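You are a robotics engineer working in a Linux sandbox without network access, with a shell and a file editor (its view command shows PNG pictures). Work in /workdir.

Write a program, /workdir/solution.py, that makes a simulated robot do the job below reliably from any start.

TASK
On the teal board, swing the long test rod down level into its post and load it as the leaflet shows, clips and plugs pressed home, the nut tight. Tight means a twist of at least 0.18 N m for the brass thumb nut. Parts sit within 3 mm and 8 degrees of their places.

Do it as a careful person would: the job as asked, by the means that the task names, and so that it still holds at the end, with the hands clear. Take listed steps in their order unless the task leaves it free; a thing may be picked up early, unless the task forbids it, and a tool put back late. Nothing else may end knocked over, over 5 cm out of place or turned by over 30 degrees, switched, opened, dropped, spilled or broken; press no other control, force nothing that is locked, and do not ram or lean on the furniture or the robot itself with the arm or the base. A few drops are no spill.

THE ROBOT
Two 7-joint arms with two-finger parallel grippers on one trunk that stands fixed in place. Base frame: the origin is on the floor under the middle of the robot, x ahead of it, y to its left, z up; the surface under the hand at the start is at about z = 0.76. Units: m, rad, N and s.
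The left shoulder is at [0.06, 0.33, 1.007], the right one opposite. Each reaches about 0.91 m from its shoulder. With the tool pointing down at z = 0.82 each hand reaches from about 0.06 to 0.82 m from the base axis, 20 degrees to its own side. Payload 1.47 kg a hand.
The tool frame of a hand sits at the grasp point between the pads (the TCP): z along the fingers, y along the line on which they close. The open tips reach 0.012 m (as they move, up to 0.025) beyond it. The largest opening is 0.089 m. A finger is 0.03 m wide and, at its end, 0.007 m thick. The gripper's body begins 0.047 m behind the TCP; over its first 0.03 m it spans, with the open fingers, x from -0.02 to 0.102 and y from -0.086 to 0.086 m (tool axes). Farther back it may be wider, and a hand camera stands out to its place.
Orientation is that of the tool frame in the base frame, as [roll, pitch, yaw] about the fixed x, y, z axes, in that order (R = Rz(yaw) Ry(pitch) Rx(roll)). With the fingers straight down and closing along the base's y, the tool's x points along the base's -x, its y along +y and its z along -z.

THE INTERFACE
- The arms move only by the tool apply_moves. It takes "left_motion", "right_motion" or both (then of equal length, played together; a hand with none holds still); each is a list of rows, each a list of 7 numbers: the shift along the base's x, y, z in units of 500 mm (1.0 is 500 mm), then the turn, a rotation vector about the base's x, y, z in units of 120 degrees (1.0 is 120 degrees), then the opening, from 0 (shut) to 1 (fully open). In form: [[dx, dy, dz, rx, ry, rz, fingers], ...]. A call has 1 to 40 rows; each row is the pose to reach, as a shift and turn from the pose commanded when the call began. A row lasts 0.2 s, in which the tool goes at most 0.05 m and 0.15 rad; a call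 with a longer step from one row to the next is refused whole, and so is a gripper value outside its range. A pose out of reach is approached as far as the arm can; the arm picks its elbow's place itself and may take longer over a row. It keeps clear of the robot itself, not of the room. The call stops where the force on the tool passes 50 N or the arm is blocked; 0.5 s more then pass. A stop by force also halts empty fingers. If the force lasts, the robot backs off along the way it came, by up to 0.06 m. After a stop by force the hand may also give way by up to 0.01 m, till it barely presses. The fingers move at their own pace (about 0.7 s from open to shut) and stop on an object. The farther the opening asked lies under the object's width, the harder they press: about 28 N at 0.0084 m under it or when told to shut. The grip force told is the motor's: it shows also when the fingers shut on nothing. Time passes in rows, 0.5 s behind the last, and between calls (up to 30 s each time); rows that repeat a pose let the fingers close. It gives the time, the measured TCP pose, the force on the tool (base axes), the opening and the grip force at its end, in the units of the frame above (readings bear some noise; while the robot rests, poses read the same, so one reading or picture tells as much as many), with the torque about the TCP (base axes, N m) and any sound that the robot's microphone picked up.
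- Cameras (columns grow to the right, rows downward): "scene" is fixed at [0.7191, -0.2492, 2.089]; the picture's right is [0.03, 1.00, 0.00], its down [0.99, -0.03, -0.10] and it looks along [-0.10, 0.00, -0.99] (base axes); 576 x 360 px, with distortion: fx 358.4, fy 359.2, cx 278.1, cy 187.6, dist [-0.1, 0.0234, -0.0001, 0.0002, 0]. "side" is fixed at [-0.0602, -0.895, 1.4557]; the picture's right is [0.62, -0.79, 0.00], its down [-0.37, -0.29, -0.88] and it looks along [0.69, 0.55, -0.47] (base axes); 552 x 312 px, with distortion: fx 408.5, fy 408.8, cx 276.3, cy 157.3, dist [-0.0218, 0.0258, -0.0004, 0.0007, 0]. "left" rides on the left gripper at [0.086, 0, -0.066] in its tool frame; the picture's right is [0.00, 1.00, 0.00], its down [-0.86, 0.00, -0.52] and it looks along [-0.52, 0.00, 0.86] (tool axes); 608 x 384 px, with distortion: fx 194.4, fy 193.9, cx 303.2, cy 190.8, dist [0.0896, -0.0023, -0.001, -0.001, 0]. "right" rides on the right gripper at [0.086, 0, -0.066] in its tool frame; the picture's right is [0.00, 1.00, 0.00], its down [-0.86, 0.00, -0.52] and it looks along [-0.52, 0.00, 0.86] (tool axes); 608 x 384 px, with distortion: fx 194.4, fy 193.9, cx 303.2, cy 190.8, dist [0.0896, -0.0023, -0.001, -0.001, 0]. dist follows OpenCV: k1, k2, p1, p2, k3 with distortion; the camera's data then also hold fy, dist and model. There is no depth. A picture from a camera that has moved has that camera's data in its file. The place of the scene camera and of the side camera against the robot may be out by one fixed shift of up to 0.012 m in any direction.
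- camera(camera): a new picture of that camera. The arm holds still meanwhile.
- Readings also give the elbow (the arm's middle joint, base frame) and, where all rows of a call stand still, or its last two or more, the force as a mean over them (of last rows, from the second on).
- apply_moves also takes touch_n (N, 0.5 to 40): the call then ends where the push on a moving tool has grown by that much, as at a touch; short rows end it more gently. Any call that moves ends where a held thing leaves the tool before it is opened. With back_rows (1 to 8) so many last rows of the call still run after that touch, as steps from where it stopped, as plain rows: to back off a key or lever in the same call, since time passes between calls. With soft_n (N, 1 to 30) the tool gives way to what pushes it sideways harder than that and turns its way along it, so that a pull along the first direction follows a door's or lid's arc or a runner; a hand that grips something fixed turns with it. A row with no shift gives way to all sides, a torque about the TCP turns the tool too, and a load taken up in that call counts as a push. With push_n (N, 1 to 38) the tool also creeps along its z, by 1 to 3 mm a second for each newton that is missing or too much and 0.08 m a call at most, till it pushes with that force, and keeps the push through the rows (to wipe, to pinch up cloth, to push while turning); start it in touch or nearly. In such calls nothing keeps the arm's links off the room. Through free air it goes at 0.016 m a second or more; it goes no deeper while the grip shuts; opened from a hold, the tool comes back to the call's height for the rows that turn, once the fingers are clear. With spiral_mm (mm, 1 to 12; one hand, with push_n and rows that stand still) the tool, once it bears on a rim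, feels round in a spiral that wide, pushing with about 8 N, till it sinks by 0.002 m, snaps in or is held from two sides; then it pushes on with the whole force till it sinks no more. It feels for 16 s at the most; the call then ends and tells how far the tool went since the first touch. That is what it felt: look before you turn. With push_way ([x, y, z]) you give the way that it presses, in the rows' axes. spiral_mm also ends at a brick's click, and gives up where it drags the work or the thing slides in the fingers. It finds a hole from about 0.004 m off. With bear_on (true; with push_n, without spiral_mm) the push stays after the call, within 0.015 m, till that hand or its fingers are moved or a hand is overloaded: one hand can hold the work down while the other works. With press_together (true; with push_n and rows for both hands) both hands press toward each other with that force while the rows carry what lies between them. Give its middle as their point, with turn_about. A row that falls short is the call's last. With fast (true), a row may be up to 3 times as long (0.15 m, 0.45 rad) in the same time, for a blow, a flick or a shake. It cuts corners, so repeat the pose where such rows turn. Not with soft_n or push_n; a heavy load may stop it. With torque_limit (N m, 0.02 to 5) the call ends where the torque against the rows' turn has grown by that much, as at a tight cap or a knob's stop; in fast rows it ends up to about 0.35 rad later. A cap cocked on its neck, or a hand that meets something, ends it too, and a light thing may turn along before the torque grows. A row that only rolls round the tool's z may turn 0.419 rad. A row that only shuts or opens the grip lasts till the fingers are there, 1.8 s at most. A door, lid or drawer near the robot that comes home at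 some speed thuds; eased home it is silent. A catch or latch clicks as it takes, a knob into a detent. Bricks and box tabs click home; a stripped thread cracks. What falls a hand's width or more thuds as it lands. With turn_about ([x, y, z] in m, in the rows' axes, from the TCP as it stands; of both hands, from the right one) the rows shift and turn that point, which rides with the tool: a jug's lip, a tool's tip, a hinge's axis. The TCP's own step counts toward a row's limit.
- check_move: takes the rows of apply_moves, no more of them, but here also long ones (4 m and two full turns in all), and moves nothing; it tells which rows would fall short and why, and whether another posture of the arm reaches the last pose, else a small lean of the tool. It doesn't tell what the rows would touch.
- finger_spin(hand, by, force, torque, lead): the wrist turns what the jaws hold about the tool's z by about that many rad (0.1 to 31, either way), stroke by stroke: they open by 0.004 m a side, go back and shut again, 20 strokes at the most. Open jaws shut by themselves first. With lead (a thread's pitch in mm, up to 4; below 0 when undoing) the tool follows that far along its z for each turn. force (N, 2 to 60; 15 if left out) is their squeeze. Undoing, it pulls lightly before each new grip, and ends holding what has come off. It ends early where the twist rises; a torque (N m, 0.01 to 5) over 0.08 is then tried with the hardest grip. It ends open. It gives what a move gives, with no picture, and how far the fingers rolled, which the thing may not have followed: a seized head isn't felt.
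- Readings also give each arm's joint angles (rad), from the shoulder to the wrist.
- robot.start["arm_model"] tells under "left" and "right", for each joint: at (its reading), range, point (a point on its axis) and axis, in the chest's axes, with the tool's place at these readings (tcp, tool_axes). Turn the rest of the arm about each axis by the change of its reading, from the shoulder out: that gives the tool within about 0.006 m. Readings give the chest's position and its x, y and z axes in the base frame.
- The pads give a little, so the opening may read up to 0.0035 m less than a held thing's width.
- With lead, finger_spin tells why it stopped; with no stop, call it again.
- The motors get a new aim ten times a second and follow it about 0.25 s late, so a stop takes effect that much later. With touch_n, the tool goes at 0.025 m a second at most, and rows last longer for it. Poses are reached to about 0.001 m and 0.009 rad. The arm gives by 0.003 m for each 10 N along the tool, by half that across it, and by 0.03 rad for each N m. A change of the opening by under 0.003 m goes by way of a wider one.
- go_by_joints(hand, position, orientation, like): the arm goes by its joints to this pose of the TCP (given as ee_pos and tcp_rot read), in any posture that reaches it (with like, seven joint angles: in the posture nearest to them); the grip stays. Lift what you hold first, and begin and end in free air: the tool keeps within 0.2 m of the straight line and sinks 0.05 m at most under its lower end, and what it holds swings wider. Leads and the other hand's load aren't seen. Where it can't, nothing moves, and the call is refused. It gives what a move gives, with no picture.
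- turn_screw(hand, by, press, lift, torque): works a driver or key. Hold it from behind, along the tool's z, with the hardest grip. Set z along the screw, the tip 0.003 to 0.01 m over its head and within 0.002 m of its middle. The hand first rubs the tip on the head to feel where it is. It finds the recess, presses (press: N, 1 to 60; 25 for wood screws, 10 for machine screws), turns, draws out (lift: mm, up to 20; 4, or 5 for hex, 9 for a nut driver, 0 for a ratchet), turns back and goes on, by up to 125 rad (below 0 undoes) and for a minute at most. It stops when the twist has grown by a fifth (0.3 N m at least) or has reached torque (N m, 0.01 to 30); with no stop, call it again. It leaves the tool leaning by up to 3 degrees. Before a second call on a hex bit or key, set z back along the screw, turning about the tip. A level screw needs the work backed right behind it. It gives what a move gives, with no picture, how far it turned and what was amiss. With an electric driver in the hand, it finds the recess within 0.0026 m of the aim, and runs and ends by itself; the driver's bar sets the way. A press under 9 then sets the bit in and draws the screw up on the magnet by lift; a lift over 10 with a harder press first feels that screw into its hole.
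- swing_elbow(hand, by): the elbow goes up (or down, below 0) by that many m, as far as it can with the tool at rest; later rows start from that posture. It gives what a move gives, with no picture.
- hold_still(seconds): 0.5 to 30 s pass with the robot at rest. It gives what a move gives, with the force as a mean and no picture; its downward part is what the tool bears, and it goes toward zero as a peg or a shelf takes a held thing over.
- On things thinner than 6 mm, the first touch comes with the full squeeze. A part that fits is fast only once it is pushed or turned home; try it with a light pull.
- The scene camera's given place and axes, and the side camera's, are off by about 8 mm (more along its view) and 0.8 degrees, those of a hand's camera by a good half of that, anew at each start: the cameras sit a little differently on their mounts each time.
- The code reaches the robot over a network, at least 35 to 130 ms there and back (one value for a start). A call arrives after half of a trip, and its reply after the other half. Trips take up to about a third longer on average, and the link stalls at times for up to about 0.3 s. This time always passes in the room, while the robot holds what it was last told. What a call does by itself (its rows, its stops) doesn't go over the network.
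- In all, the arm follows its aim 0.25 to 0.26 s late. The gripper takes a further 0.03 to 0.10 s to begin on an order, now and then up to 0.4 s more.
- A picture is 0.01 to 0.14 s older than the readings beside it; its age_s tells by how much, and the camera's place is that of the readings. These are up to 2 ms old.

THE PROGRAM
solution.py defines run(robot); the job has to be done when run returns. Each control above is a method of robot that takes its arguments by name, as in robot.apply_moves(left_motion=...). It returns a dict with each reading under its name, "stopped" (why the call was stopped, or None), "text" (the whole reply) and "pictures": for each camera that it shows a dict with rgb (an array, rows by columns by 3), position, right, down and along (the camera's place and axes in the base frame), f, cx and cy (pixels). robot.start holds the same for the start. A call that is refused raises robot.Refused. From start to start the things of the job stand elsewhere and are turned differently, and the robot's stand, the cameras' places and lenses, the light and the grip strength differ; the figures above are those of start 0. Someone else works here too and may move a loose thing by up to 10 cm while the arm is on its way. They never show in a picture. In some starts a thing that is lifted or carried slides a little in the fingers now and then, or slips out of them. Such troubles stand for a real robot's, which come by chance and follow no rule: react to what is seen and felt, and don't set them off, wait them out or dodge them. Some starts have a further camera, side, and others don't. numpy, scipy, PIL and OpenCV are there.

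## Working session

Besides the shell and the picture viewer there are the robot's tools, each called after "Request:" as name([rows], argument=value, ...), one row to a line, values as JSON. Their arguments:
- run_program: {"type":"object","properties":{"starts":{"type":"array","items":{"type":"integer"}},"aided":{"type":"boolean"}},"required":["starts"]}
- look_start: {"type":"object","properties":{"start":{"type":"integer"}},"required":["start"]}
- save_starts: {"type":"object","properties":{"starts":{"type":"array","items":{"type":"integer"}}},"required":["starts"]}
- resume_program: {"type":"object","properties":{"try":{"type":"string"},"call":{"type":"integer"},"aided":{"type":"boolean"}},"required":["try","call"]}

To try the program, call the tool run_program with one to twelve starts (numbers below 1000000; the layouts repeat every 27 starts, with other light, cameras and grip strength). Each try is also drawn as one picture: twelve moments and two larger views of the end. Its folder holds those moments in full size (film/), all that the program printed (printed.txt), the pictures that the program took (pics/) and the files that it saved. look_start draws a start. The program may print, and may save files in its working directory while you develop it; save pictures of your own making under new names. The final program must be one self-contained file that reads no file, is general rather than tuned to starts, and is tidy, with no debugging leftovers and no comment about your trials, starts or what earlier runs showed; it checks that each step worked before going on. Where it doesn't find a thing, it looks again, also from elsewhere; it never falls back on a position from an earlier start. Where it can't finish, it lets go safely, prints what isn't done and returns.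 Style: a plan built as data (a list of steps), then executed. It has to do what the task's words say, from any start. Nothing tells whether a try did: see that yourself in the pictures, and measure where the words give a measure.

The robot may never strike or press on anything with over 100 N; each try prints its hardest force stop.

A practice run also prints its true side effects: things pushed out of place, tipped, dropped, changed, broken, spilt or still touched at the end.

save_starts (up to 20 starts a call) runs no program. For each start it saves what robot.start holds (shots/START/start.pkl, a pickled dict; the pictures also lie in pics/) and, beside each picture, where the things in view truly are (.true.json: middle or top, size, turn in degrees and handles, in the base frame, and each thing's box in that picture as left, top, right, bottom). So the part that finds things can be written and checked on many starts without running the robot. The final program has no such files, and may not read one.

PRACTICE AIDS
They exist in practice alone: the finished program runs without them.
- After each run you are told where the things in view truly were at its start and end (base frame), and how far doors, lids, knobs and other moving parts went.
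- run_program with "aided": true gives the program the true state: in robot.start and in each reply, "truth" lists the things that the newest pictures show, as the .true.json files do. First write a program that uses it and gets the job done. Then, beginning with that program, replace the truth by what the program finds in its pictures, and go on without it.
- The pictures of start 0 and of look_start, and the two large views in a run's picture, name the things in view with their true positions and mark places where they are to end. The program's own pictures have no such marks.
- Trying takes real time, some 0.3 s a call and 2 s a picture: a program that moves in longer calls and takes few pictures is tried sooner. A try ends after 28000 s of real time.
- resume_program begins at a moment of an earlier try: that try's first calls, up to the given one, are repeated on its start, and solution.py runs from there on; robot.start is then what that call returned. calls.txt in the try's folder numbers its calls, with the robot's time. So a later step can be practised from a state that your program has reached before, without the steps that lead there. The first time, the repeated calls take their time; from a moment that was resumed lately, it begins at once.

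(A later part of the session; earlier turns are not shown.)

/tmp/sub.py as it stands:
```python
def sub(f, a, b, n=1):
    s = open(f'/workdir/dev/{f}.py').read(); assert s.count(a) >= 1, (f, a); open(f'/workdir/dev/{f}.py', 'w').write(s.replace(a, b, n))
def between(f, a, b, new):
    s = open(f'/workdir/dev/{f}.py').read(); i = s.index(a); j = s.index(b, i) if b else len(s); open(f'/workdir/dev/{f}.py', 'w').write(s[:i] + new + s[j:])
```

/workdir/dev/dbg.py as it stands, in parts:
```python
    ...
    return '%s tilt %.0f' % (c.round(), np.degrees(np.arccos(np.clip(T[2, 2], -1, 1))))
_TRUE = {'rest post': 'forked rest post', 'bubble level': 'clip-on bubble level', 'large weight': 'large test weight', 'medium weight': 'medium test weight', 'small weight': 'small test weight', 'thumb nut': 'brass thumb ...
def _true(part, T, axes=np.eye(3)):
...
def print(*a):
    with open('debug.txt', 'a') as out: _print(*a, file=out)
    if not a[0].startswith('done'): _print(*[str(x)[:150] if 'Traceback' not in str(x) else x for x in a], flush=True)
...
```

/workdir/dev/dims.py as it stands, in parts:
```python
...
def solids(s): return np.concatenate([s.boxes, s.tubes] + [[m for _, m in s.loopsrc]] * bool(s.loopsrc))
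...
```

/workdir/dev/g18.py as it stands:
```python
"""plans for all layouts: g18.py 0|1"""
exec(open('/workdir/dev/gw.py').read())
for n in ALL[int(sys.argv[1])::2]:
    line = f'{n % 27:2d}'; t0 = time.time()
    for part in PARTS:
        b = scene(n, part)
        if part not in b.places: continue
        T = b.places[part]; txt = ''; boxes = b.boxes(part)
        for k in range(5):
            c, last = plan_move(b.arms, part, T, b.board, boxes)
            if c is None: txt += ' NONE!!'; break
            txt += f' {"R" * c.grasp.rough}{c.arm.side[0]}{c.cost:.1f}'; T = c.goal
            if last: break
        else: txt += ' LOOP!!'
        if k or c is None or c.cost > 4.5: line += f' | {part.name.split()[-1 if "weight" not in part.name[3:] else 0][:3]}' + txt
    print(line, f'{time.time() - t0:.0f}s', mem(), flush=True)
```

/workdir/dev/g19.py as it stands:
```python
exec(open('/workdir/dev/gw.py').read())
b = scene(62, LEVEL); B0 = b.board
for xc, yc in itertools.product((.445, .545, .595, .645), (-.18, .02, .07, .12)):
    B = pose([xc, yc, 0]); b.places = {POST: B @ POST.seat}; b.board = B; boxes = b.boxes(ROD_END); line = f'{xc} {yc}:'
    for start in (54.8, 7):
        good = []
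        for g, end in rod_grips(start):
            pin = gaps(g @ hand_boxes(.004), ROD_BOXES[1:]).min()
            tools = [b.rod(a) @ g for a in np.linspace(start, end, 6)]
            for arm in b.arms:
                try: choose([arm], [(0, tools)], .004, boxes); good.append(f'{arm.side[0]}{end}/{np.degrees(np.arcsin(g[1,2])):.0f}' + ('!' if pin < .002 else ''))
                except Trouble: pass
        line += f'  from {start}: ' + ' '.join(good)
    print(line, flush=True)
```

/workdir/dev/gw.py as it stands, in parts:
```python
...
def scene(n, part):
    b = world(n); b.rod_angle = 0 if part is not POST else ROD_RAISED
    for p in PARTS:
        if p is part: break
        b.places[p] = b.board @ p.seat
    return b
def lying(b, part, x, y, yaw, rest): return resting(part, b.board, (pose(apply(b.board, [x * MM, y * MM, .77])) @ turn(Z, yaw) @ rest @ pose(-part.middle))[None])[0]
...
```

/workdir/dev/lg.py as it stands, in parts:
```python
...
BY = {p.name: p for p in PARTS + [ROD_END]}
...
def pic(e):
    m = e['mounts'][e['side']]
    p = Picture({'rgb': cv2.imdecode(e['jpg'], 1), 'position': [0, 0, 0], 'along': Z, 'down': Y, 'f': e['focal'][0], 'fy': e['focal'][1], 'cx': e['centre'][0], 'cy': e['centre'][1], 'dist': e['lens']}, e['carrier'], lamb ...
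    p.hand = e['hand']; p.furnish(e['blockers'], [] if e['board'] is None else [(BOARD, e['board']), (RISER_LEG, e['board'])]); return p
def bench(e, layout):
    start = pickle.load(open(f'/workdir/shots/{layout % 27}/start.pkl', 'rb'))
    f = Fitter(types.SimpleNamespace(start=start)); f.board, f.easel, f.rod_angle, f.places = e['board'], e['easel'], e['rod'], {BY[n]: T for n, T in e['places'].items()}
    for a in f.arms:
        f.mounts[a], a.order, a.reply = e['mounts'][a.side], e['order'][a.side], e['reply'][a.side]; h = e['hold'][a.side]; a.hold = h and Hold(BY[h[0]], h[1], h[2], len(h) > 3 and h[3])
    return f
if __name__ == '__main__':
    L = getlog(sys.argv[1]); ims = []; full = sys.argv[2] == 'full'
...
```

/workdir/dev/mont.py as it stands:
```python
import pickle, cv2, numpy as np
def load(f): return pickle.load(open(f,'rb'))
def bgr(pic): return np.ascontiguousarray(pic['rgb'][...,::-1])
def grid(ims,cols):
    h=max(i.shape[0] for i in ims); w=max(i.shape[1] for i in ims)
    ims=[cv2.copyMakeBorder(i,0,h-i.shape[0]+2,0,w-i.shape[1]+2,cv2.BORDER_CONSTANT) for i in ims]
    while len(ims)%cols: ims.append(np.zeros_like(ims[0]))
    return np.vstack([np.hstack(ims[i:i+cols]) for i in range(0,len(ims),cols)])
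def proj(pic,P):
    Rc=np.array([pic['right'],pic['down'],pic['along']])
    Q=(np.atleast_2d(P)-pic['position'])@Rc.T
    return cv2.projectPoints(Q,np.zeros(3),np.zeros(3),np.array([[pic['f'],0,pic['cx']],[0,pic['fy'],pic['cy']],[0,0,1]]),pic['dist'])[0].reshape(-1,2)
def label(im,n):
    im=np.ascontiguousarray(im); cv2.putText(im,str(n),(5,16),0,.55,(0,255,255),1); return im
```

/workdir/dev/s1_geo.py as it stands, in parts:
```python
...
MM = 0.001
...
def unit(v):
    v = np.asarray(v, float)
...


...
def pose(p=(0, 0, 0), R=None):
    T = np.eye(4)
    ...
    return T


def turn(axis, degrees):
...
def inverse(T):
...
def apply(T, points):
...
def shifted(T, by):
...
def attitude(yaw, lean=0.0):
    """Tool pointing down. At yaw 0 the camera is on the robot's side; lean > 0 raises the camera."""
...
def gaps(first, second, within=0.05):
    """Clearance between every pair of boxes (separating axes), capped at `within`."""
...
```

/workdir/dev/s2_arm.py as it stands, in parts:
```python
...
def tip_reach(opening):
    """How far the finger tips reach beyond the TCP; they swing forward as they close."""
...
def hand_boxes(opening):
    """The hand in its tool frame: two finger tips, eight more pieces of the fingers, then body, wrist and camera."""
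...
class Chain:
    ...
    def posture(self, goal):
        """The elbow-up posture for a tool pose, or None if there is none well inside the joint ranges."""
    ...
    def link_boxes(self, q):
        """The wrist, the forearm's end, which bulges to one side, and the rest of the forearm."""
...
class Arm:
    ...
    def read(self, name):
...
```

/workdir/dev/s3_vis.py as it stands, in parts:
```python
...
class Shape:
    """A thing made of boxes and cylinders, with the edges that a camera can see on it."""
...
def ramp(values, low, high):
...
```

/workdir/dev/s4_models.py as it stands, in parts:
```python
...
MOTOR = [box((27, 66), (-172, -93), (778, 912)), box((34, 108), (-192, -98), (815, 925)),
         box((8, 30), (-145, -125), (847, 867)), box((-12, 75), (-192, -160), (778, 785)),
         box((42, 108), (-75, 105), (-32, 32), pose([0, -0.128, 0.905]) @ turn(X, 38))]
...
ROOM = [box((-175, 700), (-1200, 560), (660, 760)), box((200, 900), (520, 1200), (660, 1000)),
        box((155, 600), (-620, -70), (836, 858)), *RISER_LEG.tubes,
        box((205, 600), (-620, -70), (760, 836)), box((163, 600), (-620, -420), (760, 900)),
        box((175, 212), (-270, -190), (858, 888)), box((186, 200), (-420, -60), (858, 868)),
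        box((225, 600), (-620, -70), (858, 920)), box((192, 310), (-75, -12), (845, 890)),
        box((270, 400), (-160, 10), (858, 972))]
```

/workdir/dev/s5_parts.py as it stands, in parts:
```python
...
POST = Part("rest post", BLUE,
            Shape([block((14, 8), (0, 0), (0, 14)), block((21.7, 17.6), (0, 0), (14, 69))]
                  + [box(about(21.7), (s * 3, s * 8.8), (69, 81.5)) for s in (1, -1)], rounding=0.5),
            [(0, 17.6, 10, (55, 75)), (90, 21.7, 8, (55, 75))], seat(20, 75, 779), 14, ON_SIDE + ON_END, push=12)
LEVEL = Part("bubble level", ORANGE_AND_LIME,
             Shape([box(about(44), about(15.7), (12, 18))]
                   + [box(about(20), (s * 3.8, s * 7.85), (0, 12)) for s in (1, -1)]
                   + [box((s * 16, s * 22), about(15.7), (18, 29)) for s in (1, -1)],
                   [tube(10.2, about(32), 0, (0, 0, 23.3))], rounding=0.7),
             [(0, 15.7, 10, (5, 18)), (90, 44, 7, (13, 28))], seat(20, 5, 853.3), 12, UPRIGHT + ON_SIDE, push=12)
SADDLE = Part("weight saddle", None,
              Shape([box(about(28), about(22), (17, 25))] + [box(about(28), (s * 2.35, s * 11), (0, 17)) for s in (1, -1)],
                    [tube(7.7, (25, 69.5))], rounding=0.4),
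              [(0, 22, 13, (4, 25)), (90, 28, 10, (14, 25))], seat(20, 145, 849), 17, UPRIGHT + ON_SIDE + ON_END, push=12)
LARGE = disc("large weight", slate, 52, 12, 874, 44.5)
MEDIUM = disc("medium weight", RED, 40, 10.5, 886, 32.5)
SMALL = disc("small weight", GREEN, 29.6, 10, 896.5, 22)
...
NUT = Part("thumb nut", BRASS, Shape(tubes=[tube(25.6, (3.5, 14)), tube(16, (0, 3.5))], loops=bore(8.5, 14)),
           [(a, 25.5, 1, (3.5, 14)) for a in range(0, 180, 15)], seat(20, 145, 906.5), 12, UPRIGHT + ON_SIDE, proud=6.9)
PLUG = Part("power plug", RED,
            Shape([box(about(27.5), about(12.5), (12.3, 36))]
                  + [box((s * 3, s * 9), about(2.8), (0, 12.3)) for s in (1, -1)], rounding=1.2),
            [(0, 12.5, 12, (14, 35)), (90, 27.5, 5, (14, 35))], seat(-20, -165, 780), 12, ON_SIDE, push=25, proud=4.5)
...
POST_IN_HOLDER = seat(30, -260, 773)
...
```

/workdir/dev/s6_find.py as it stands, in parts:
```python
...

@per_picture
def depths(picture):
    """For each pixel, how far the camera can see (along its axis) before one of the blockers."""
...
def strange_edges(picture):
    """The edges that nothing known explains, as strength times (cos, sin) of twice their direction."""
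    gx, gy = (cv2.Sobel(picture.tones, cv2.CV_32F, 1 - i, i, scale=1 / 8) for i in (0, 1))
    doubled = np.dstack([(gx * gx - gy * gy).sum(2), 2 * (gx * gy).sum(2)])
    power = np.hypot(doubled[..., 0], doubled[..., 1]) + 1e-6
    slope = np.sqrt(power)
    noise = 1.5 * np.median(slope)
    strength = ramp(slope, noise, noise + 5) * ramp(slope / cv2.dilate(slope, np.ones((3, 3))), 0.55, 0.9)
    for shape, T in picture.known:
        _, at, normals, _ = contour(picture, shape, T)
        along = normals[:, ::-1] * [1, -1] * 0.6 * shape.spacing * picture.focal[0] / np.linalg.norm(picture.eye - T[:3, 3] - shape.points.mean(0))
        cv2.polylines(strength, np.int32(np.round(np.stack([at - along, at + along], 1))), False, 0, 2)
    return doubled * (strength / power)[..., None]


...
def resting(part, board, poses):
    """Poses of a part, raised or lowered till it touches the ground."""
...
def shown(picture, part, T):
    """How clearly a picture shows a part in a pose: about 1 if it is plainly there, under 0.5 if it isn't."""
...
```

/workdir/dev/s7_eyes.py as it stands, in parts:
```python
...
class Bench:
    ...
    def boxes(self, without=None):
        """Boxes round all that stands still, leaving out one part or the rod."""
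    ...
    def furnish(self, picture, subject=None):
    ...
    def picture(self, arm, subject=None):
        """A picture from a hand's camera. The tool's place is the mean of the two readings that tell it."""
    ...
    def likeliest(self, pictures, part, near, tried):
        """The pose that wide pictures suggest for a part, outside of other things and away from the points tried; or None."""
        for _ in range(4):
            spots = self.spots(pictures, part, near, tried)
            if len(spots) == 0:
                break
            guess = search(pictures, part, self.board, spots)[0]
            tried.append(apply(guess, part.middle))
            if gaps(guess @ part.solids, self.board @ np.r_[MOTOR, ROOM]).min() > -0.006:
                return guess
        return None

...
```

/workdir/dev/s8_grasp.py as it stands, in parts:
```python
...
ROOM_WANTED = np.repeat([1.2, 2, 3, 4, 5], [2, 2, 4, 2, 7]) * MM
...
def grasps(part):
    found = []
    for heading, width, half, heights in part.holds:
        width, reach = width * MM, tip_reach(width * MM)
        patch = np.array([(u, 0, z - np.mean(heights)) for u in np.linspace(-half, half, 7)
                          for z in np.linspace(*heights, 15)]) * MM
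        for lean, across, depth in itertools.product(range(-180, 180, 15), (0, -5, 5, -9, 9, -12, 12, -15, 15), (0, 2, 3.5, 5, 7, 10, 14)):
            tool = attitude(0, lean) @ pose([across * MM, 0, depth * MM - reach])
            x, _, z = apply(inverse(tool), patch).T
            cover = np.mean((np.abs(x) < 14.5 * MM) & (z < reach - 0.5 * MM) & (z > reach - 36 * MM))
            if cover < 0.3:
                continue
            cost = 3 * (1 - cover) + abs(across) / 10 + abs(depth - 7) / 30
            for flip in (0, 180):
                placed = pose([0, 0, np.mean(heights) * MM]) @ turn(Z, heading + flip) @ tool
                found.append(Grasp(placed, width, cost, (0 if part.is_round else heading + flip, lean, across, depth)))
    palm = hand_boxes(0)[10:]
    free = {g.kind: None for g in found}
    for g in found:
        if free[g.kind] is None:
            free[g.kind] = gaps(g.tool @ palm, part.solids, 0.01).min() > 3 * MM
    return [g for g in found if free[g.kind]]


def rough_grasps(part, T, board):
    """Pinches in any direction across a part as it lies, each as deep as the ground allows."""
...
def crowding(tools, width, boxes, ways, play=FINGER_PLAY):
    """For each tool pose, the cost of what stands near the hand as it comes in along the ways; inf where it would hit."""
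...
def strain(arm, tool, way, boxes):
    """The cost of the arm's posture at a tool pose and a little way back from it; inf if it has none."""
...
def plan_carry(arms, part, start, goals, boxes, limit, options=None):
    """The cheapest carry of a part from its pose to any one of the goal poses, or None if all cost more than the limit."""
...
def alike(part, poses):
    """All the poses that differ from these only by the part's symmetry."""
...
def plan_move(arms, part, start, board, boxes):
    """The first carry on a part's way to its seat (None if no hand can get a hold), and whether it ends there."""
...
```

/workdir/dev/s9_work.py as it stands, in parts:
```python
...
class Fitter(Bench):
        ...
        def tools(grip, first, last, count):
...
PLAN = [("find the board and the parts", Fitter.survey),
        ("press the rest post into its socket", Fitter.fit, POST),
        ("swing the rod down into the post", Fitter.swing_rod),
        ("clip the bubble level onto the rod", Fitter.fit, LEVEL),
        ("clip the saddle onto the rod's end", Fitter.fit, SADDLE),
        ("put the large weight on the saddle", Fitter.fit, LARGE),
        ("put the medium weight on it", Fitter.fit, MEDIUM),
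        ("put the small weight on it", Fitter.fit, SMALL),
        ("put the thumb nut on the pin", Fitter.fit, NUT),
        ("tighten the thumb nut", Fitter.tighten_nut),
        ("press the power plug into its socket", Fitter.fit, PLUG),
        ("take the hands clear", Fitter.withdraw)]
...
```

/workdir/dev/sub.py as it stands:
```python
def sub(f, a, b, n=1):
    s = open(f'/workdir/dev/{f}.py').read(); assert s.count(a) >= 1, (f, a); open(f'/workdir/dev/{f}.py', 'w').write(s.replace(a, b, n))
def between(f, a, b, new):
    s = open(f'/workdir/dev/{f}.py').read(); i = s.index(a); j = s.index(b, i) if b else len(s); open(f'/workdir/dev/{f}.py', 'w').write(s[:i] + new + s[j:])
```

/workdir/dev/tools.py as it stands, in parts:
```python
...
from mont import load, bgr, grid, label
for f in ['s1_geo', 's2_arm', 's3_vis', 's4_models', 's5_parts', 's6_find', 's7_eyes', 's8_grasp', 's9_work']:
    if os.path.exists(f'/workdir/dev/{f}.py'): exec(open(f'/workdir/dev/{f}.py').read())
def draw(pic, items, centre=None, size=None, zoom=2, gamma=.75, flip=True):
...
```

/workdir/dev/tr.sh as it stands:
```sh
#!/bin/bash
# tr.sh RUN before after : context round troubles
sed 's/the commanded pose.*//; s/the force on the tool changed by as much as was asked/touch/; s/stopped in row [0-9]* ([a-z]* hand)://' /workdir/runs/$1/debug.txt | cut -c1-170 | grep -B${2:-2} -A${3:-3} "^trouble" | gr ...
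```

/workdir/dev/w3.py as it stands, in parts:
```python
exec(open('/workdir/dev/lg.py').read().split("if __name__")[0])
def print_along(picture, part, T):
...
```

```bash
cd /workdir; cat > dev/v1.py <<'EOF'
"""shown() of true and false fits in logs under sharpness filters"""
exec(open('/workdir/dev/lg.py').read().split("if __name__")[0])
TRUE = {'rest post': 'forked rest post', 'bubble level': 'clip-on bubble level', 'large weight': 'large test weight', 'medium weight': 'medium test weight', 'small weight': 'small test weight', 'thumb nut': 'brass thumb nut', 'power plug': 'power link plug', 'weight saddle': 'weight saddle'}
SRC = open('/workdir/dev/s6_find.py').read(); SRC = SRC[SRC.index('@per_picture\ndef strange_edges'):SRC.index('@per_picture\ndef edge_field')]
def variant(sigma, a, b):
    s = SRC if not sigma else SRC.replace("    for shape, T in picture.known", f"""    soft = cv2.GaussianBlur(picture.tones, (0, 0), {sigma})
    broad = np.sqrt(sum((cv2.Sobel(soft, cv2.CV_32F, 1 - i, i, scale=1 / 8) ** 2).sum(2) for i in (0, 1)))
    strength *= ramp(broad / slope, {a}, {b})
    for shape, T in picture.known""")
    exec(s, globals())
VAR = [(0, 0, 0), (2, .85, .65), (2, .95, .75), (3, .8, .6), (3, .7, .5)]
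if __name__ == '__main__':
  rows = []
  for f in sorted(glob.glob('/workdir/runs/01[57]_*/log.pk'))[int(sys.argv[1])::2]:
    for e in pickle.load(open(f, 'rb')):
        if not e['fits'] or e['subject'] is None or e['n'] < 9: continue
        name, T, r = e['fits'][-1]
        if name not in TRUE or r < .45 or (name != 'weight saddle' and e['n'] % 2): continue
        t = [t for t in e['truth'] or [] if t['name'] == TRUE[name]]
        d = np.linalg.norm(t[0]['centre'] - apply(T, BY[name].middle)) if t else 1
        if .004 < d < .04: continue
        out = []
        for v in VAR: variant(*v); out.append(shown(pic(e), BY[name], T))
        rows.append((name, d < .004, f[14:26], e['n'], out))
  pickle.dump(rows, open(f'/tmp/v1_{sys.argv[1]}.pk', 'wb'))
EOF
python3 dev/v1.py 0 & python3 dev/v1.py 1; wait; python3 - <<'EOF'
import pickle, numpy as np
np.set_printoptions(precision=2, suppress=True, linewidth=200)
R = sum((pickle.load(open(f'/tmp/v1_{i}.pk','rb')) for i in (0,1)), [])
for name in sorted({r[0] for r in R}):
    A = np.array([r[4] for r in R if r[0]==name and r[1]]); print(name, len(A), 'p5', np.percentile(A,5,axis=0), 'med', np.median(A,axis=0))
for r in R:
    if not r[1]: print(r[0], r[2], r[3], np.array(r[4]))
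EOF
```

```text
bubble level 65 p5 [0.9  0.86 0.89 0.88 0.85] med [1.02 0.99 1.01 1.01 1.  ]
large weight 67 p5 [0.76 0.75 0.76 0.75 0.74] med [1.11 1.09 1.11 1.1  1.09]
medium weight 54 p5 [1.17 1.12 1.16 1.16 1.11] med [1.28 1.25 1.27 1.27 1.24]
power plug 147 p5 [0.81 0.77 0.8  0.79 0.75] med [1.01 0.94 0.96 0.96 0.94]
rest post 62 p5 [0.77 0.75 0.76 0.76 0.75] med [1.02 0.99 1.01 1.   0.97]
small weight 51 p5 [0.78 0.76 0.78 0.78 0.75] med [1.09 1.06 1.08 1.08 1.05]
thumb nut 96 p5 [0.88 0.85 0.88 0.87 0.85] med [1.09 1.06 1.08 1.08 1.05]
weight saddle 143 p5 [0.87 0.87 0.87 0.87 0.86] med [1.2  1.17 1.18 1.18 1.15]
weight saddle 015_start112 25 [0.71 0.61 0.64 0.64 0.62]
weight saddle 015_start112 26 [1.09 1.09 1.1  1.1  1.1 ]
weight saddle 015_start112 29 [0.89 0.48 0.73 0.7  0.39]
weight saddle 015_start112 30 [1.41 0.84 1.08 0.97 0.9 ]
weight saddle 015_start112 31 [1.38 1.06 1.2  1.24 1.11]
weight saddle 015_start112 33 [0.97 0.56 0.75 0.56 0.42]
weight saddle 015_start112 41 [0.94 0.7  0.81 0.82 0.77]
medium weight 015_start127 64 [0.47 0.44 0.46 0.47 0.44]
medium weight 015_start127 68 [0.45 0.44 0.45 0.45 0.44]
medium weight 015_start127 70 [0.83 0.83 0.83 0.82 0.82]
medium weight 015_start127 72 [1.08 1.06 1.08 1.08 1.08]
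medium weight 015_start127 76 [0.46 0.44 0.45 0.46 0.44]
medium weight 015_start127 82 [0.92 0.88 0.88 0.88 0.88]
medium weight 015_start127 90 [0.5  0.48 0.5  0.49 0.47]
medium weight 015_start127 92 [0.52 0.45 0.45 0.45 0.45]
medium weight 015_start127 94 [0.62 0.6  0.61 0.61 0.6 ]
medium weight 015_start127 104 [0.67 0.68 0.68 0.68 0.68]
medium weight 015_start127 108 [0.49 0.49 0.49 0.49 0.48]
medium weight 015_start127 112 [0.97 0.94 0.96 0.97 0.96]
medium weight 015_start127 116 [0.53 0.53 0.53 0.53 0.53]
medium weight 015_start127 124 [0.99 0.97 0.98 0.99 0.98]
medium weight 015_start127 132 [0.51 0.48 0.5  0.49 0.47]
medium weight 015_start127 134 [1.   0.99 1.   1.   1.  ]
medium weight 015_start127 136 [0.98 0.89 0.91 0.88 0.88]
medium weight 015_start127 146 [0.77 0.77 0.77 0.77 0.77]
weight saddle 017_start159 25 [1.51 0.77 0.91 0.79 0.7 ]
weight saddle 017_start159 26 [0.98 0.55 0.93 0.85 0.45]
weight saddle 017_start159 28 [1.06 0.35 0.64 0.55 0.37]
weight saddle 017_start159 29 [0.79 0.37 0.55 0.51 0.36]
weight saddle 017_start159 30 [1.09 0.18 0.52 0.3  0.11]
weight saddle 017_start159 32 [0.96 0.18 0.54 0.37 0.08]
weight saddle 017_start159 33 [0.92 0.29 0.57 0.39 0.23]
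weight saddle 017_start159 34 [1.17 0.22 0.66 0.4  0.13]
weight saddle 017_start159 36 [0.92 0.36 0.57 0.5  0.4 ]
weight saddle 017_start159 37 [1.18 0.06 0.41 0.26 0.02]
weight saddle 017_start159 38 [0.71 0.53 0.62 0.59 0.48]
weight saddle 017_start159 40 [0.6  0.41 0.55 0.56 0.45]
weight saddle 017_start159 41 [0.84 0.03 0.21 0.04 0.01]
weight saddle 017_start159 48 [0.98 0.99 0.98 1.   1.  ]
```

```bash
cd /workdir; python3 - <<'EOF'
exec(open('/workdir/dev/sub.py').read())
between('s6_find', '@per_picture\ndef strange_edges', '    for shape, T in picture.known', '''def gradients(image):
    return (cv2.Sobel(image, cv2.CV_32F, 1 - i, i, scale=1 / 8) for i in (0, 1))


@per_picture
def strange_edges(picture):
    """The edges that nothing known explains, as strength times (cos, sin) of twice their direction. Soft shadows don't count."""
    gx, gy = gradients(picture.tones)
    doubled = np.dstack([(gx * gx - gy * gy).sum(2), 2 * (gx * gy).sum(2)])
    power = np.hypot(doubled[..., 0], doubled[..., 1]) + 1e-6
    slope = np.sqrt(power)
    noise = 1.5 * np.median(slope)
    strength = ramp(slope, noise, noise + 5) * ramp(slope / cv2.dilate(slope, np.ones((3, 3))), 0.55, 0.9)
    blurred = np.sqrt(sum((g * g).sum(2) for g in gradients(cv2.GaussianBlur(picture.tones, (0, 0), 2))))
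    strength *= ramp(blurred / slope, 0.85, 0.65)
''')
sub('s7_eyes', "self.board @ np.r_[MOTOR, ROOM]).min()", "self.board @ np.r_[MOTOR, ROOM, [self.easel]]).min()")
EOF
cat > dev/v2.py <<'EOF'
"""overview search on logs"""
exec(open('/workdir/dev/lg.py').read().split("if __name__")[0])
import time
TRUE = {'rest post': 'forked rest post', 'bubble level': 'clip-on bubble level', 'large weight': 'large test weight', 'medium weight': 'medium test weight', 'small weight': 'small test weight', 'thumb nut': 'brass thumb nut', 'power plug': 'power link plug', 'weight saddle': 'weight saddle'}
for fn in sorted(glob.glob('/workdir/runs/01[57]_*/log.pk'))[int(sys.argv[1])::2]:
    L = pickle.load(open(fn, 'rb')); k = next(i for i, e in enumerate(L) if e['subject']); e0 = L[k]; f = bench(e0, int(fn.split('start')[1].split('/')[0]))
    truth = {}
    for e in L[:k][::-1]:
        for t in e['truth'] or []: truth.setdefault(t['name'], np.array(t['centre']))
    pics = [pic(dict(e, mounts=e0['mounts'], board=e0['board'])) for e in L[2:k]]; f.places = {POST: f.board @ POST_IN_HOLDER}
    for p in pics: f.furnish(p)
    line = fn[14:26] + ':'
    for part in (LEVEL, MEDIUM, SMALL, NUT, PLUG, LARGE, SADDLE):
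        g = f.likeliest(pics, part, None, [])
        if g is not None: f.places[part] = g
        t = truth.get(TRUE[part.name]); d = np.nan if t is None or g is None else np.linalg.norm(apply(g, part.middle) - t) * 1000
        if not d < 12 or part is SADDLE: line += f' {part.name} {d:.0f}' + ('' if g is None else str((apply(inverse(f.board) @ g, part.middle) * 1000).round()) * (not d < 12) + str(np.array([shown(p, part, g) for p in pics])))
    print(line, flush=True)
EOF
timeout 570 python3 dev/v2.py 0 > /tmp/a.txt 2>&1 & timeout 570 python3 dev/v2.py 1 > /tmp/b.txt 2>&1; wait; sort /tmp/a.txt /tmp/b.txt
```

```text
015_start109: weight saddle 1[0.   0.   0.   0.55 0.94 0.98]
015_start110: weight saddle 1[0.   0.   0.   0.98 1.06 0.  ]
015_start112: power plug 12[-119. -341.  775.][0.55 0.61 0.7  0.   0.   0.  ] weight saddle 1[0.   0.   0.47 0.79 0.73 0.  ]
015_start113: weight saddle 1[0.   0.   0.   0.79 1.05 1.28]
015_start114: weight saddle 1[1.09 0.   0.   1.09 0.   0.7 ]
015_start124: weight saddle 1[0.   0.   0.59 0.   1.03 1.39]
015_start127: weight saddle 0[0.91 0.   0.31 1.05 0.   0.78]
015_start128: weight saddle 0[0.   0.   0.   0.76 0.72 1.15]
015_start130: weight saddle 0[0.   0.   0.1  0.   1.14 1.07]
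017_start135: weight saddle 0[0.   0.   0.   1.05 0.83 0.  ]
017_start136: weight saddle 1[0.   0.   0.06 0.82 0.96 0.78]
017_start137: weight saddle 0[0.   0.   0.   1.04 1.32 0.  ]
017_start142: weight saddle 1[0.   0.   0.21 0.79 0.92 0.  ]
017_start143: weight saddle 1[0.   0.   0.26 0.   0.98 0.  ]
017_start146: weight saddle 0[0.   0.   0.   0.83 0.86 1.23]
017_start149: weight saddle 1[0.   0.   0.   0.   1.14 0.66]
017_start152: weight saddle 1[0.   0.   0.   1.02 1.03 0.  ]
017_start153: weight saddle 0[0.   0.   0.   0.86 0.74 0.  ]
017_start155: weight saddle 0[0.   0.   0.   0.93 0.8  1.26]
017_start157: weight saddle 0[0.   0.   0.01 0.   1.18 1.39]
017_start159: weight saddle 0[0.   0.   0.   0.96 0.79 0.  ]
```

```bash
cd /workdir; sed -i 's/if k or c is None or c.cost > 4.5/if k > 1 or c is None or c.cost > 5.9 or (part is POST and c.cost > 2.5)/' dev/g18.py; timeout 570 python3 dev/g18.py 0 > /tmp/a.txt 2>&1 & timeout 570 python3 dev/g18.py 1 > /tmp/b.txt 2>&1; wait; sort -n /tmp/a.txt /tmp/b.txt | grep "|"; python3 dev/g19.py | grep -E "^0.5[49]5" | cut -c1-150
```

```text
 0 | pos l3.3 22s 312
 1 | plu r3.0 r6.1 15s 293
 2 | plu Rr4.9 r1.5 l5.6 15s 330
 3 | plu NONE!! 23s 323
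 4 | plu Rl3.9 Rl1.9 Rr1.9 Rl1.8 Rr1.8 LOOP!! 21s 339
 6 | sad Rr5.0 r4.5 l1.4 16s 339
10 | pos l3.3 10s 354
13 | plu l6.4 7s 354
17 | plu Rr5.0 l5.9 13s 367
19 | sad Rl4.7 l4.2 r1.3 | plu NONE!! 18s 367
24 | pos r7.0 r4.7 | plu Rr4.1 l1.6 l5.6 52s 364
0.545 -0.18:  from 54.8: r0/-0 r0/0 r7/-54 r7/-36 r7/-18 r7/-0 r7/-18 r7/-36 r7/-54  from 7: l0/-0 r0/-0 l0/0 r0/0
0.545 0.02:  from 54.8: r0/-0 r0/0 l7/-54 r7/-0 l7/-54  from 7: l0/-0 r0/-0 l0/0 r0/0
0.545 0.07:  from 54.8: l7/-54 r7/-0 l7/-54  from 7: l0/-0 l0/0
0.545 0.12:  from 54.8: l7/-54 l7/-36 l7/-36 l7/-54  from 7: l0/-0 l0/0
0.595 -0.18:  from 54.8: r0/-0 r0/0 r7/-36 r7/-18 r7/-0 r7/-18 r7/-36  from 7: r0/-0 r0/0
0.595 0.02:  from 54.8: r7/-0  from 7: l0/-0 l0/0
0.595 0.07:  from 54.8:   from 7: l0/-0 l0/0
0.595 0.12:  from 54.8: l7/-54 l7/-54  from 7: l0/-0 l0/0
```

```bash
cd /workdir; cat > /tmp/v.py <<'EOF'
exec(open('/workdir/dev/gw.py').read())
b = scene(78, POST); boxes = b.boxes(POST); S = b.board @ POST.seat
print(b.board[:3, 3])
for arm in b.arms:
  for h in (0, 90, 180, 270):
    line = f'{arm.side} {h}:'
    for lean in range(-60, 61, 10):
        T = S @ pose([0, 0, .065]) @ turn(Z, h) @ attitude(0, lean) @ pose([0, 0, .008 - tip_reach(.02)]); q = arm.chain.posture(T)
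        if q is None: continue
        q2 = arm.chain.posture(shifted(T, .06 * Z))
        line += ' %d:%.0f/%.0f%s' % (lean, gaps(arm.chain.link_boxes(q), boxes).min() * 1000, gaps(T @ hand_boxes(.03), boxes).min() * 1000, '' if q2 is not None else 'x')
    print(line)
c, last = plan_move(b.arms, POST, b.places[POST], b.board, boxes); print(c.grasp.kind, c.goal.round(2))
EOF
python3 /tmp/v.py
```

```text
[ 0.6  -0.08  0.  ]
left 0: -20:-45/-40x -10:-27/-40 0:1/-10 10:31/13 20:47/34 30:50/38 40:50/36 50:50/35 60:50/35
left 90: -10:2/2 0:1/-10 10:11/2 20:41/34 30:50/38 40:50/36 50:50/35 60:50/35
left 180: -60:50/19 -50:50/35 -40:50/36 -30:50/38 -20:47/40 -10:31/34 0:1/-10 10:-27/-40 20:-45/-40x
left 270: -60:50/22 -50:50/31 -40:50/36 -30:50/38 -20:41/32 -10:11/2 0:1/-10 10:2/2
right 0: -60:-38/-31 -50:-40/-31 -40:-40/-29 -30:-43/-24 -20:-49/-40 -10:-38/-40 0:-25/-10 10:-25/13 20:-11/34
right 90: -10:-49/2 0:-25/-10 10:1/2 20:25/34 30:41/38 40:50/36 50:50/35 60:50/35
right 180: -20:-11/40 -10:-25/34 0:-25/-10 10:-38/-40 20:-49/-40 30:-43/-24 40:-40/-29 50:-40/-26 60:-38/-27
right 270: -60:50/22 -50:50/31 -40:50/36 -30:41/38 -20:25/32 -10:2/2 0:-25/-10 10:-49/2
(90, 15, -12, 7) [[-0.5   0.   -0.87  0.54]
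 [-0.87 -0.    0.5  -0.06]
 [ 0.    1.    0.    0.78]
 [ 0.    0.    0.    1.  ]]
```

```bash
cd /workdir; cat > /tmp/v.py <<'EOF'
exec(open('/workdir/dev/gw.py').read())
b = scene(78, POST); boxes = b.boxes(POST); S = b.board @ POST.seat; P = b.places[POST]
print(P[:3, 0], S[:3, 0])
c = plan_carry(b.arms, POST, P, alike(POST, S), boxes, 30); print(c and (c.cost, c.grasp.kind))
for g in grasps(POST):
    if g.kind[0] in (90, 270) and g.kind[2:] == (0, 7) and 15 <= abs(g.kind[1]) <= 45:
        T = P @ g.tool; D = gaps(T @ hand_boxes(g.width + .01), boxes)
        print(g.kind, T[:3, 2].round(1), 'pick', crowding(T, g.width, boxes, -T[:3, 2]), np.unravel_index(D.argmin(), D.shape), round(strain(b.right, T, -T[:3, 2], boxes), 1), 'seat', [(crowding(E @ g.tool, g.width, boxes, Z).round(1), round(strain(b.right, E @ g.tool, Z, boxes), 1)) for E in alike(POST, S)])
EOF
python3 /tmp/v.py | sed 's/np.float64//g; s/np.int64//g; s/array//g'
```

```text
[-0.  1.  0.] [-0.  1.  0.]
None
(90, -45, 0, 7) [-0.7 -0.  -0.7] pick [inf] ((15), (7)) inf seat [(([0.]), inf), (([0.]), (0.9))]
(270, -45, 0, 7) [ 0.7  0.  -0.7] pick [0.] ((6), (1)) inf seat [(([0.]), (0.9)), (([0.]), inf)]
(90, -30, 0, 7) [-0.5 -0.  -0.9] pick [inf] ((9), (4)) inf seat [(([0.]), inf), (([0.]), (0.6))]
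(270, -30, 0, 7) [ 0.5  0.  -0.9] pick [0.] ((10), (1)) inf seat [(([0.]), (0.6)), (([0.]), inf)]
(90, -15, 0, 7) [-0.3 -0.  -1. ] pick [inf] ((9), (4)) 0.0 seat [(([0.6]), inf), (([inf]), inf)]
(270, -15, 0, 7) [ 0.3  0.  -1. ] pick [0.38] ((8), (1)) inf seat [(([inf]), inf), (([0.6]), inf)]
(90, 15, 0, 7) [ 0.3  0.  -1. ] pick [0.38] ((9), (1)) 0.3 seat [(([0.9]), inf), (([inf]), inf)]
(270, 15, 0, 7) [-0.3 -0.  -1. ] pick [inf] ((8), (4)) inf seat [(([inf]), inf), (([0.9]), inf)]
(90, 30, 0, 7) [ 0.5  0.  -0.9] pick [0.] ((10), (1)) inf seat [(([0.]), (0.6)), (([0.]), inf)]
(270, 30, 0, 7) [-0.5 -0.  -0.9] pick [inf] ((8), (4)) inf seat [(([0.]), inf), (([0.]), (0.6))]
(90, 45, 0, 7) [ 0.7  0.  -0.7] pick [0.] ((7), (1)) inf seat [(([0.]), (0.9)), (([0.]), inf)]
(270, 45, 0, 7) [-0.7 -0.  -0.7] pick [inf] ((8), (4)) inf seat [(([0.]), inf), (([0.]), (0.9))]
```

```bash
cd /workdir; python3 - <<'EOF'
exec(open('/workdir/dev/sub.py').read())
sub('s8_grasp', "        for lean, across, depth in itertools.product(range(-180, 180, 15), (0,", "        leans = np.arange(-180, 180, 15 if part.is_round else 7.5)\n        for lean, across, depth in itertools.product(leans, (0,")
EOF
python3 /tmp/v.py | sed -n 2p
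cat > dev/g20.py <<'EOF'
"""rake poses: g20.py N"""
exec(open('/workdir/dev/gw.py').read())
n = int(sys.argv[1]); b = scene(n, POST); P = b.places[PLUG]; b.places.pop(POST); boxes = b.boxes(PLUG); rng = np.random.default_rng(0)
hull = apply(P, PLUG.shape.hull); Lh = apply(inverse(b.board), hull) * 1000; print(Lh.min(0), Lh.max(0))
def make(v, h):
    g = pose([0, 0, .071]) @ turn(Z, h) @ attitude(0, v[3]) @ pose([0, 0, .006 - tip_reach(.02)])
    R = attitude(v[0], v[1]) @ turn(X, v[2]) @ inverse(g); R[:3, 3] = apply(b.board, [v[4] * MM, v[5] * MM, v[6] * MM]); return R, R @ g
def ev(v, h, show=False):
    post, tool = make(v, h); w = .0176 if h == 0 else .0217
    mine = np.r_[tool @ hand_boxes(w), post @ POST.solids]; want = np.r_[ROOM_WANTED, [MM] * 4]
    D = gaps(mine, boxes, .02); s = D.min(1) - want
    free = gaps(mine, P @ PLUG.solids, .01).min() - .001
    bite = max(-gaps(shifted(post, -d * Y) @ POST.solids[:2], P @ PLUG.solids[:1], .05).min() for d in (.015, .03)) - .005
    if show: print(h, v.round(), 'bite %.1f' % (bite * 1000), post[:3, 2].round(2), tool[:3, 2].round(2), [(int(k), int(D[k].argmin()), round(float(D[k].min()) * 1000, 1)) for k in np.argsort(s)[:3]], [a.side[0] for a in b.arms if strain(a, tool, Z, boxes) < np.inf])
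    return min(s.min(), free, bite, (60 - abs(v[3])) * MM)
N = 6000
V = np.c_[rng.uniform(0, 360, N), rng.uniform(-70, 70, N), rng.normal(0, 25, N), rng.uniform(-45, 45, N), rng.uniform(125, 155, N), Lh[:, 1].max() + rng.uniform(0, 12, N), rng.uniform(765, 780, N)]; H = rng.choice([0, 90], N)
S = np.array([ev(v, h) for v, h in zip(V, H)])
for i in np.argsort(-S)[:10]:
    v, s = V[i], S[i]
    for k in range(1200):
        w = v + rng.normal(size=7) * [4, 4, 4, 4, 1.5, 1.5, 1] * rng.choice([.3, 1]); t = ev(w, H[i])
        if t > s: v, s = w, t
    print('%.1f' % (s * 1000), end=' '); ev(v, H[i], True)
EOF
python3 dev/g20.py 73 > /tmp/a.txt 2>&1 & python3 dev/g20.py 57 > /tmp/b.txt 2>&1; wait; cat /tmp/a.txt; echo; cat /tmp/b.txt
```

```text
(np.float64(2.2236145860791616), (90, np.float64(22.5), 0, 10))
[ 115.98 -205.05  770.18] [ 156.   -171.39  791.  ]
4.2 0 [ 360.   14.   -2.   15.  131. -160.  778.] bite 6.7 [-0.01 -0.03  1.  ] [-0.24  0.03 -0.97] [(10, 1, 9.2), (3, 7, 6.2), (0, 1, 5.7)] []
2.7 0 [ 361.   15.    1.   28.  147. -164.  778.] bite 2.7 [-0.22  0.02  0.97] [-0.26 -0.03 -0.97] [(3, 7, 4.9), (17, 18, 4.1), (2, 7, 5.2)] []
5.0 0 [ 362.  -12.   63.   -9.  134. -160.  782.] bite 5.0 [0.03 0.88 0.47] [ 0.13 -0.89 -0.45] [(17, 18, 6.0), (3, 7, 7.2), (9, 4, 9.3)] ['l']
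3.7 0 [   0.   15.    3.   26.  144. -163.  779.] bite 3.7 [-0.19  0.04  0.98] [-0.26 -0.05 -0.97] [(3, 7, 6.0), (2, 7, 6.0), (15, 4, 9.2)] []
0.0 90 [ 343.   13.  -48.   32.  162. -161.  778.] bite 0.0 [-0.56 -0.49  0.67] [ 0.07  0.76 -0.65] [(1, 1, 1.8), (14, 7, 5.7), (2, 1, 2.8)] ['r']
0.9 0 [  42.  -46.  -24.   24.  124. -153.  785.] bite 0.9 [-0.41 -0.86  0.29] [ 0.22  0.74 -0.64] [(18, 1, 2.0), (15, 45, 6.1), (0, 1, 2.5)] ['r']
2.2 0 [ 218.   62.   10.  -19.  123. -162.  790.] bite 2.3 [-0.67 -0.73  0.15] [ 0.58  0.67 -0.47] [(18, 19, 3.2), (1, 1, 3.5), (3, 1, 6.4)] ['r']
3.0 90 [ 361.   21.   -4.   29.  139. -159.  779.] bite 3.7 [-0.14 -0.06  0.99] [-0.35  0.06 -0.93] [(3, 7, 5.0), (14, 14, 8.2), (1, 1, 4.6)] []
4.2 0 [ 360.   15.    1.   11.  126. -158.  779.] bite 6.8 [0.06 0.02 1.  ] [-0.25 -0.02 -0.97] [(10, 1, 9.2), (3, 7, 6.2), (0, 1, 5.5)] []
0.0 0 [ 154.   -4.   36.   -7.  154. -159.  771.] bite 2.8 [-0.32 -0.5   0.8 ] [ 0.21  0.56 -0.8 ] [(15, 12, 5.0), (10, 1, 5.2), (3, 7, 2.5)] ['r']

[ 127.04 -157.79  760.92] [ 162.19 -117.78  790.7 ]
5.8 90 [  -2.   -8.   56.  -15.  151. -104.  774.] bite 5.8 [0.2  0.79 0.58] [ 0.05 -0.83 -0.56] [(18, 18, 6.8), (17, 18, 7.2), (10, 15, 12.5)] ['l']
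4.8 90 [ 240.  -54.  -37.  -26.  153. -107.  775.] bite 4.8 [-0.31  0.54  0.78] [ 0.21 -0.86 -0.47] [(18, 18, 5.8), (17, 18, 5.8), (2, 7, 6.9)] ['l']
5.7 90 [ 295.  -52.   20.    3.  139. -105.  782.] bite 5.7 [-0.03  0.84  0.54] [ 0.01 -0.81 -0.58] [(17, 18, 6.8), (15, 19, 11.8), (8, 15, 11.4)] ['l']
3.9 0 [ 258.  -42.  -21.    8.  148. -110.  779.] bite 4.0 [-0.18  0.78  0.6 ] [ 0.21 -0.68 -0.7 ] [(18, 18, 4.9), (14, 4, 9.0), (17, 18, 5.2)] []
4.4 90 [ 319.  -45.   25.   -2.  154. -106.  772.] bite 4.5 [-0.18  0.73  0.66] [ 0.2  -0.74 -0.64] [(17, 18, 5.4), (18, 18, 5.4), (15, 19, 16.8)] []
6.0 0 [ 196.    8.  -55.   16.  138. -106.  782.] bite 6.0 [-0.02  0.81  0.58] [ 0.3  -0.77 -0.57] [(17, 18, 7.0), (0, 7, 11.4), (18, 18, 11.3)] []
4.1 0 [ 246.  -41.  -30.    0.  147. -109.  778.] bite 4.1 [-0.22  0.73  0.65] [ 0.23 -0.73 -0.65] [(18, 18, 5.1), (17, 18, 5.3), (14, 4, 9.8)] []
5.9 90 [ 129.   73.  -28.   24.  139. -106.  782.] bite 5.9 [-0.06  0.77  0.63] [ 0.15 -0.95 -0.26] [(17, 18, 6.9), (18, 18, 11.7), (1, 7, 12.5)] ['l']
6.0 90 [ 281.  -42.   -0.   29.  136. -109.  783.] bite 6.0 [-0.18  0.93  0.33] [ 0.12 -0.65 -0.75] [(17, 18, 7.0), (18, 18, 7.0), (8, 15, 13.0)] []
4.3 90 [ 224.  -36.  -43.  -11.  154. -110.  774.] bite 4.3 [-0.27  0.67  0.7 ] [ 0.16 -0.79 -0.6 ] [(18, 18, 5.3), (2, 7, 6.5), (17, 18, 5.5)] []
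```

```bash
cd /workdir; cat > dev/g21.py <<'EOF'
exec(open('/workdir/dev/gw.py').read())
n = int(sys.argv[1]); b = scene(n, PLUG); boxes = b.boxes(PLUG)
for x in (128, 'edge', 172):
    line = f'{x}:'
    for y in (-205, -220, -235, -260, -300):
        line += f' {y}:'
        for yaw in (0, 60, 120, 270):
            T = lying(b, PLUG, 160 if x == 'edge' else x, y, yaw, turn(X, 90))
            if x == 'edge':
                T = shifted(T, X * (b.board[0, 3] + .141 - apply(T, PLUG.shape.hull)[:, 0].min())); T = resting(PLUG, b.board, T[None])[0]
            elif x == 128: T = shifted(T, Z * (.772 - apply(T, PLUG.shape.hull)[:, 2].min()))
            G = rough_grasps(PLUG, T, b.board); ok = []
            for w in {g.width for g in G}:
                some = [g for g in G if g.width == w]; tools = T @ np.array([g.tool for g in some])
                ok += [g for g, c in zip(some, crowding(tools, w, boxes, -tools[:, :3, 2])) if c < np.inf]
            line += 'Y' if any(strain(a, T @ g.tool, -(T @ g.tool)[:3, 2], boxes) < np.inf for g in ok[:300] for a in b.arms) else '-'
    print(line, flush=True)
EOF
timeout 570 python3 dev/g21.py 73 > /tmp/a.txt 2>&1 & timeout 570 python3 dev/g21.py 57 > /tmp/b.txt 2>&1; wait; cat /tmp/a.txt; echo; cat /tmp/b.txt
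```

```text
128: -205:---- -220:Y--- -235:YYYY -260:YYYY -300:YYYY
edge: -205:---- -220:---- -235:---- -260:---- -300:-YY-
172: -205:---- -220:---- -235:---- -260:---- -300:Y-YY

128: -205:---- -220:Y--- -235:YYYY -260:YYYY -300:YYYY
edge: -205:---- -220:---- -235:---- -260:-Y-- -300:YYYY
172: -205:---- -220:---- -235:---- -260:Y--Y -300:YYYY
```

```bash
cd /workdir; grep -n "def draw" -A22 dev/tools.py | cut -c1-200 | head -40; cat > /tmp/v.py <<'EOF'
exec(open('/workdir/dev/lg.py').read().split("if __name__")[0])
c = []
for fn in sorted(glob.glob('/workdir/runs/017_*/log.pk')):
    for e in pickle.load(open(fn, 'rb')):
        if e['board'] is None or e['n'] < 9: continue
        cam = e['carrier'] @ e['mounts'][e['side']]; tgt = apply(e['board'], [.085, -.175, .84]); d = tgt - cam[:3, 3]
        if np.linalg.norm(d) < .26 and unit(d) @ cam[:3, 2] > .72: c.append((fn[14:26], e['n'], unit(d).round(2), round(np.linalg.norm(d), 2), e))
c = [x for x in c if x[2][2] > -.6]
pick = [min(c, key=lambda x: np.linalg.norm(x[2] - unit(w)) + x[3]) for w in ([0, 1, 0], [1, .3, -.2], [-.5, .8, -.4])]
ims = []
for x in pick:
    print(x[:4]); e = x[4]; p = pic(e)
    ims.append(draw(p, [(Shape(MOTOR, spacing=3), e['board'])], apply(e['board'], [.085, -.165, .85]), (240, 240), zoom=2.5))
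cv2.imwrite('/workdir/view/a.png', grid(ims, 3))
EOF
python3 /tmp/v.py
```

```text
6:def draw(pic, items, centre=None, size=None, zoom=2, gamma=.75, flip=True):
7-    h, w = pic.rgb.shape[:2]
8-    if centre is None: c = np.array([(w - 1) / 2, (h - 1) / 2]); size = (w, h)
9-    else: c = pic.project(np.array(centre))
10-    s = -1 if flip else 1
11-    W, H = int(size[0] * zoom), int(size[1] * zoom)
12-    M = np.array([[s * zoom, 0, (W - 1) / 2 - s * zoom * c[0]], [0, s * zoom, (H - 1) / 2 - s * zoom * c[1]]])
13-    im = cv2.warpAffine((255 * (pic.rgb[..., ::-1] / 255) ** gamma).astype(np.uint8), M, (W, H), flags=cv2.INTER_CUBIC)
14-    for shape, T in items:
15-        _, at, _, rim = contour(pic, shape, T, not getattr(shape, 'own', False))
16-        for p, r in zip(at @ M[:, :2].T + M[:, 2], rim):
17-            cv2.circle(im, tuple(int(v) for v in np.round(p * 16)), 12, (255, 0, 255) if r else (0, 255, 255), -1, cv2.LINE_AA, 4)
18-    return im
19-def ortho(pic, origin, u, v, nu, nv, res):
20-    a, b = np.meshgrid(np.arange(*nu, res), np.arange(*nv, res))
21-    P = np.asarray(origin) + a[..., None] * MM * np.asarray(u) + b[..., None] * MM * np.asarray(v)
22-    return (255 * (sample(pic.rgb, pic.project(P))[..., ::-1] / 255) ** .75).astype(np.uint8).copy()
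23-def ruled(im, nu, nv, res, step):
24-    im = im.copy()
25-    for a in np.arange(np.ceil(nu[0] / step) * step, max(nu), step):
26-        x = int(round((a - nu[0]) / res)); im[::4, min(x, im.shape[1] - 1)] = (0, 0, 255); cv2.putText(im, f'{a:g}', (x + 2, 10), 0, .35, (0, 255, 255))
27-    for b in np.arange(np.ceil(nv[0] / step) * step, max(nv), step):
28-        y = int(round((b - nv[0]) / res)); im[min(y, im.shape[0] - 1), ::4] = (0, 0, 255); cv2.putText(im, f'{b:g}', (0, y - 2), 0, .35, (0, 255, 255))
('017_start137', 66, array([0.13, 0.99, 0.  ]), np.float64(0.16))
('017_start149', 12, array([ 0.89,  0.42, -0.15]), np.float64(0.19))
('017_start137', 56, array([-0.13,  0.92, -0.38]), np.float64(0.21))
```

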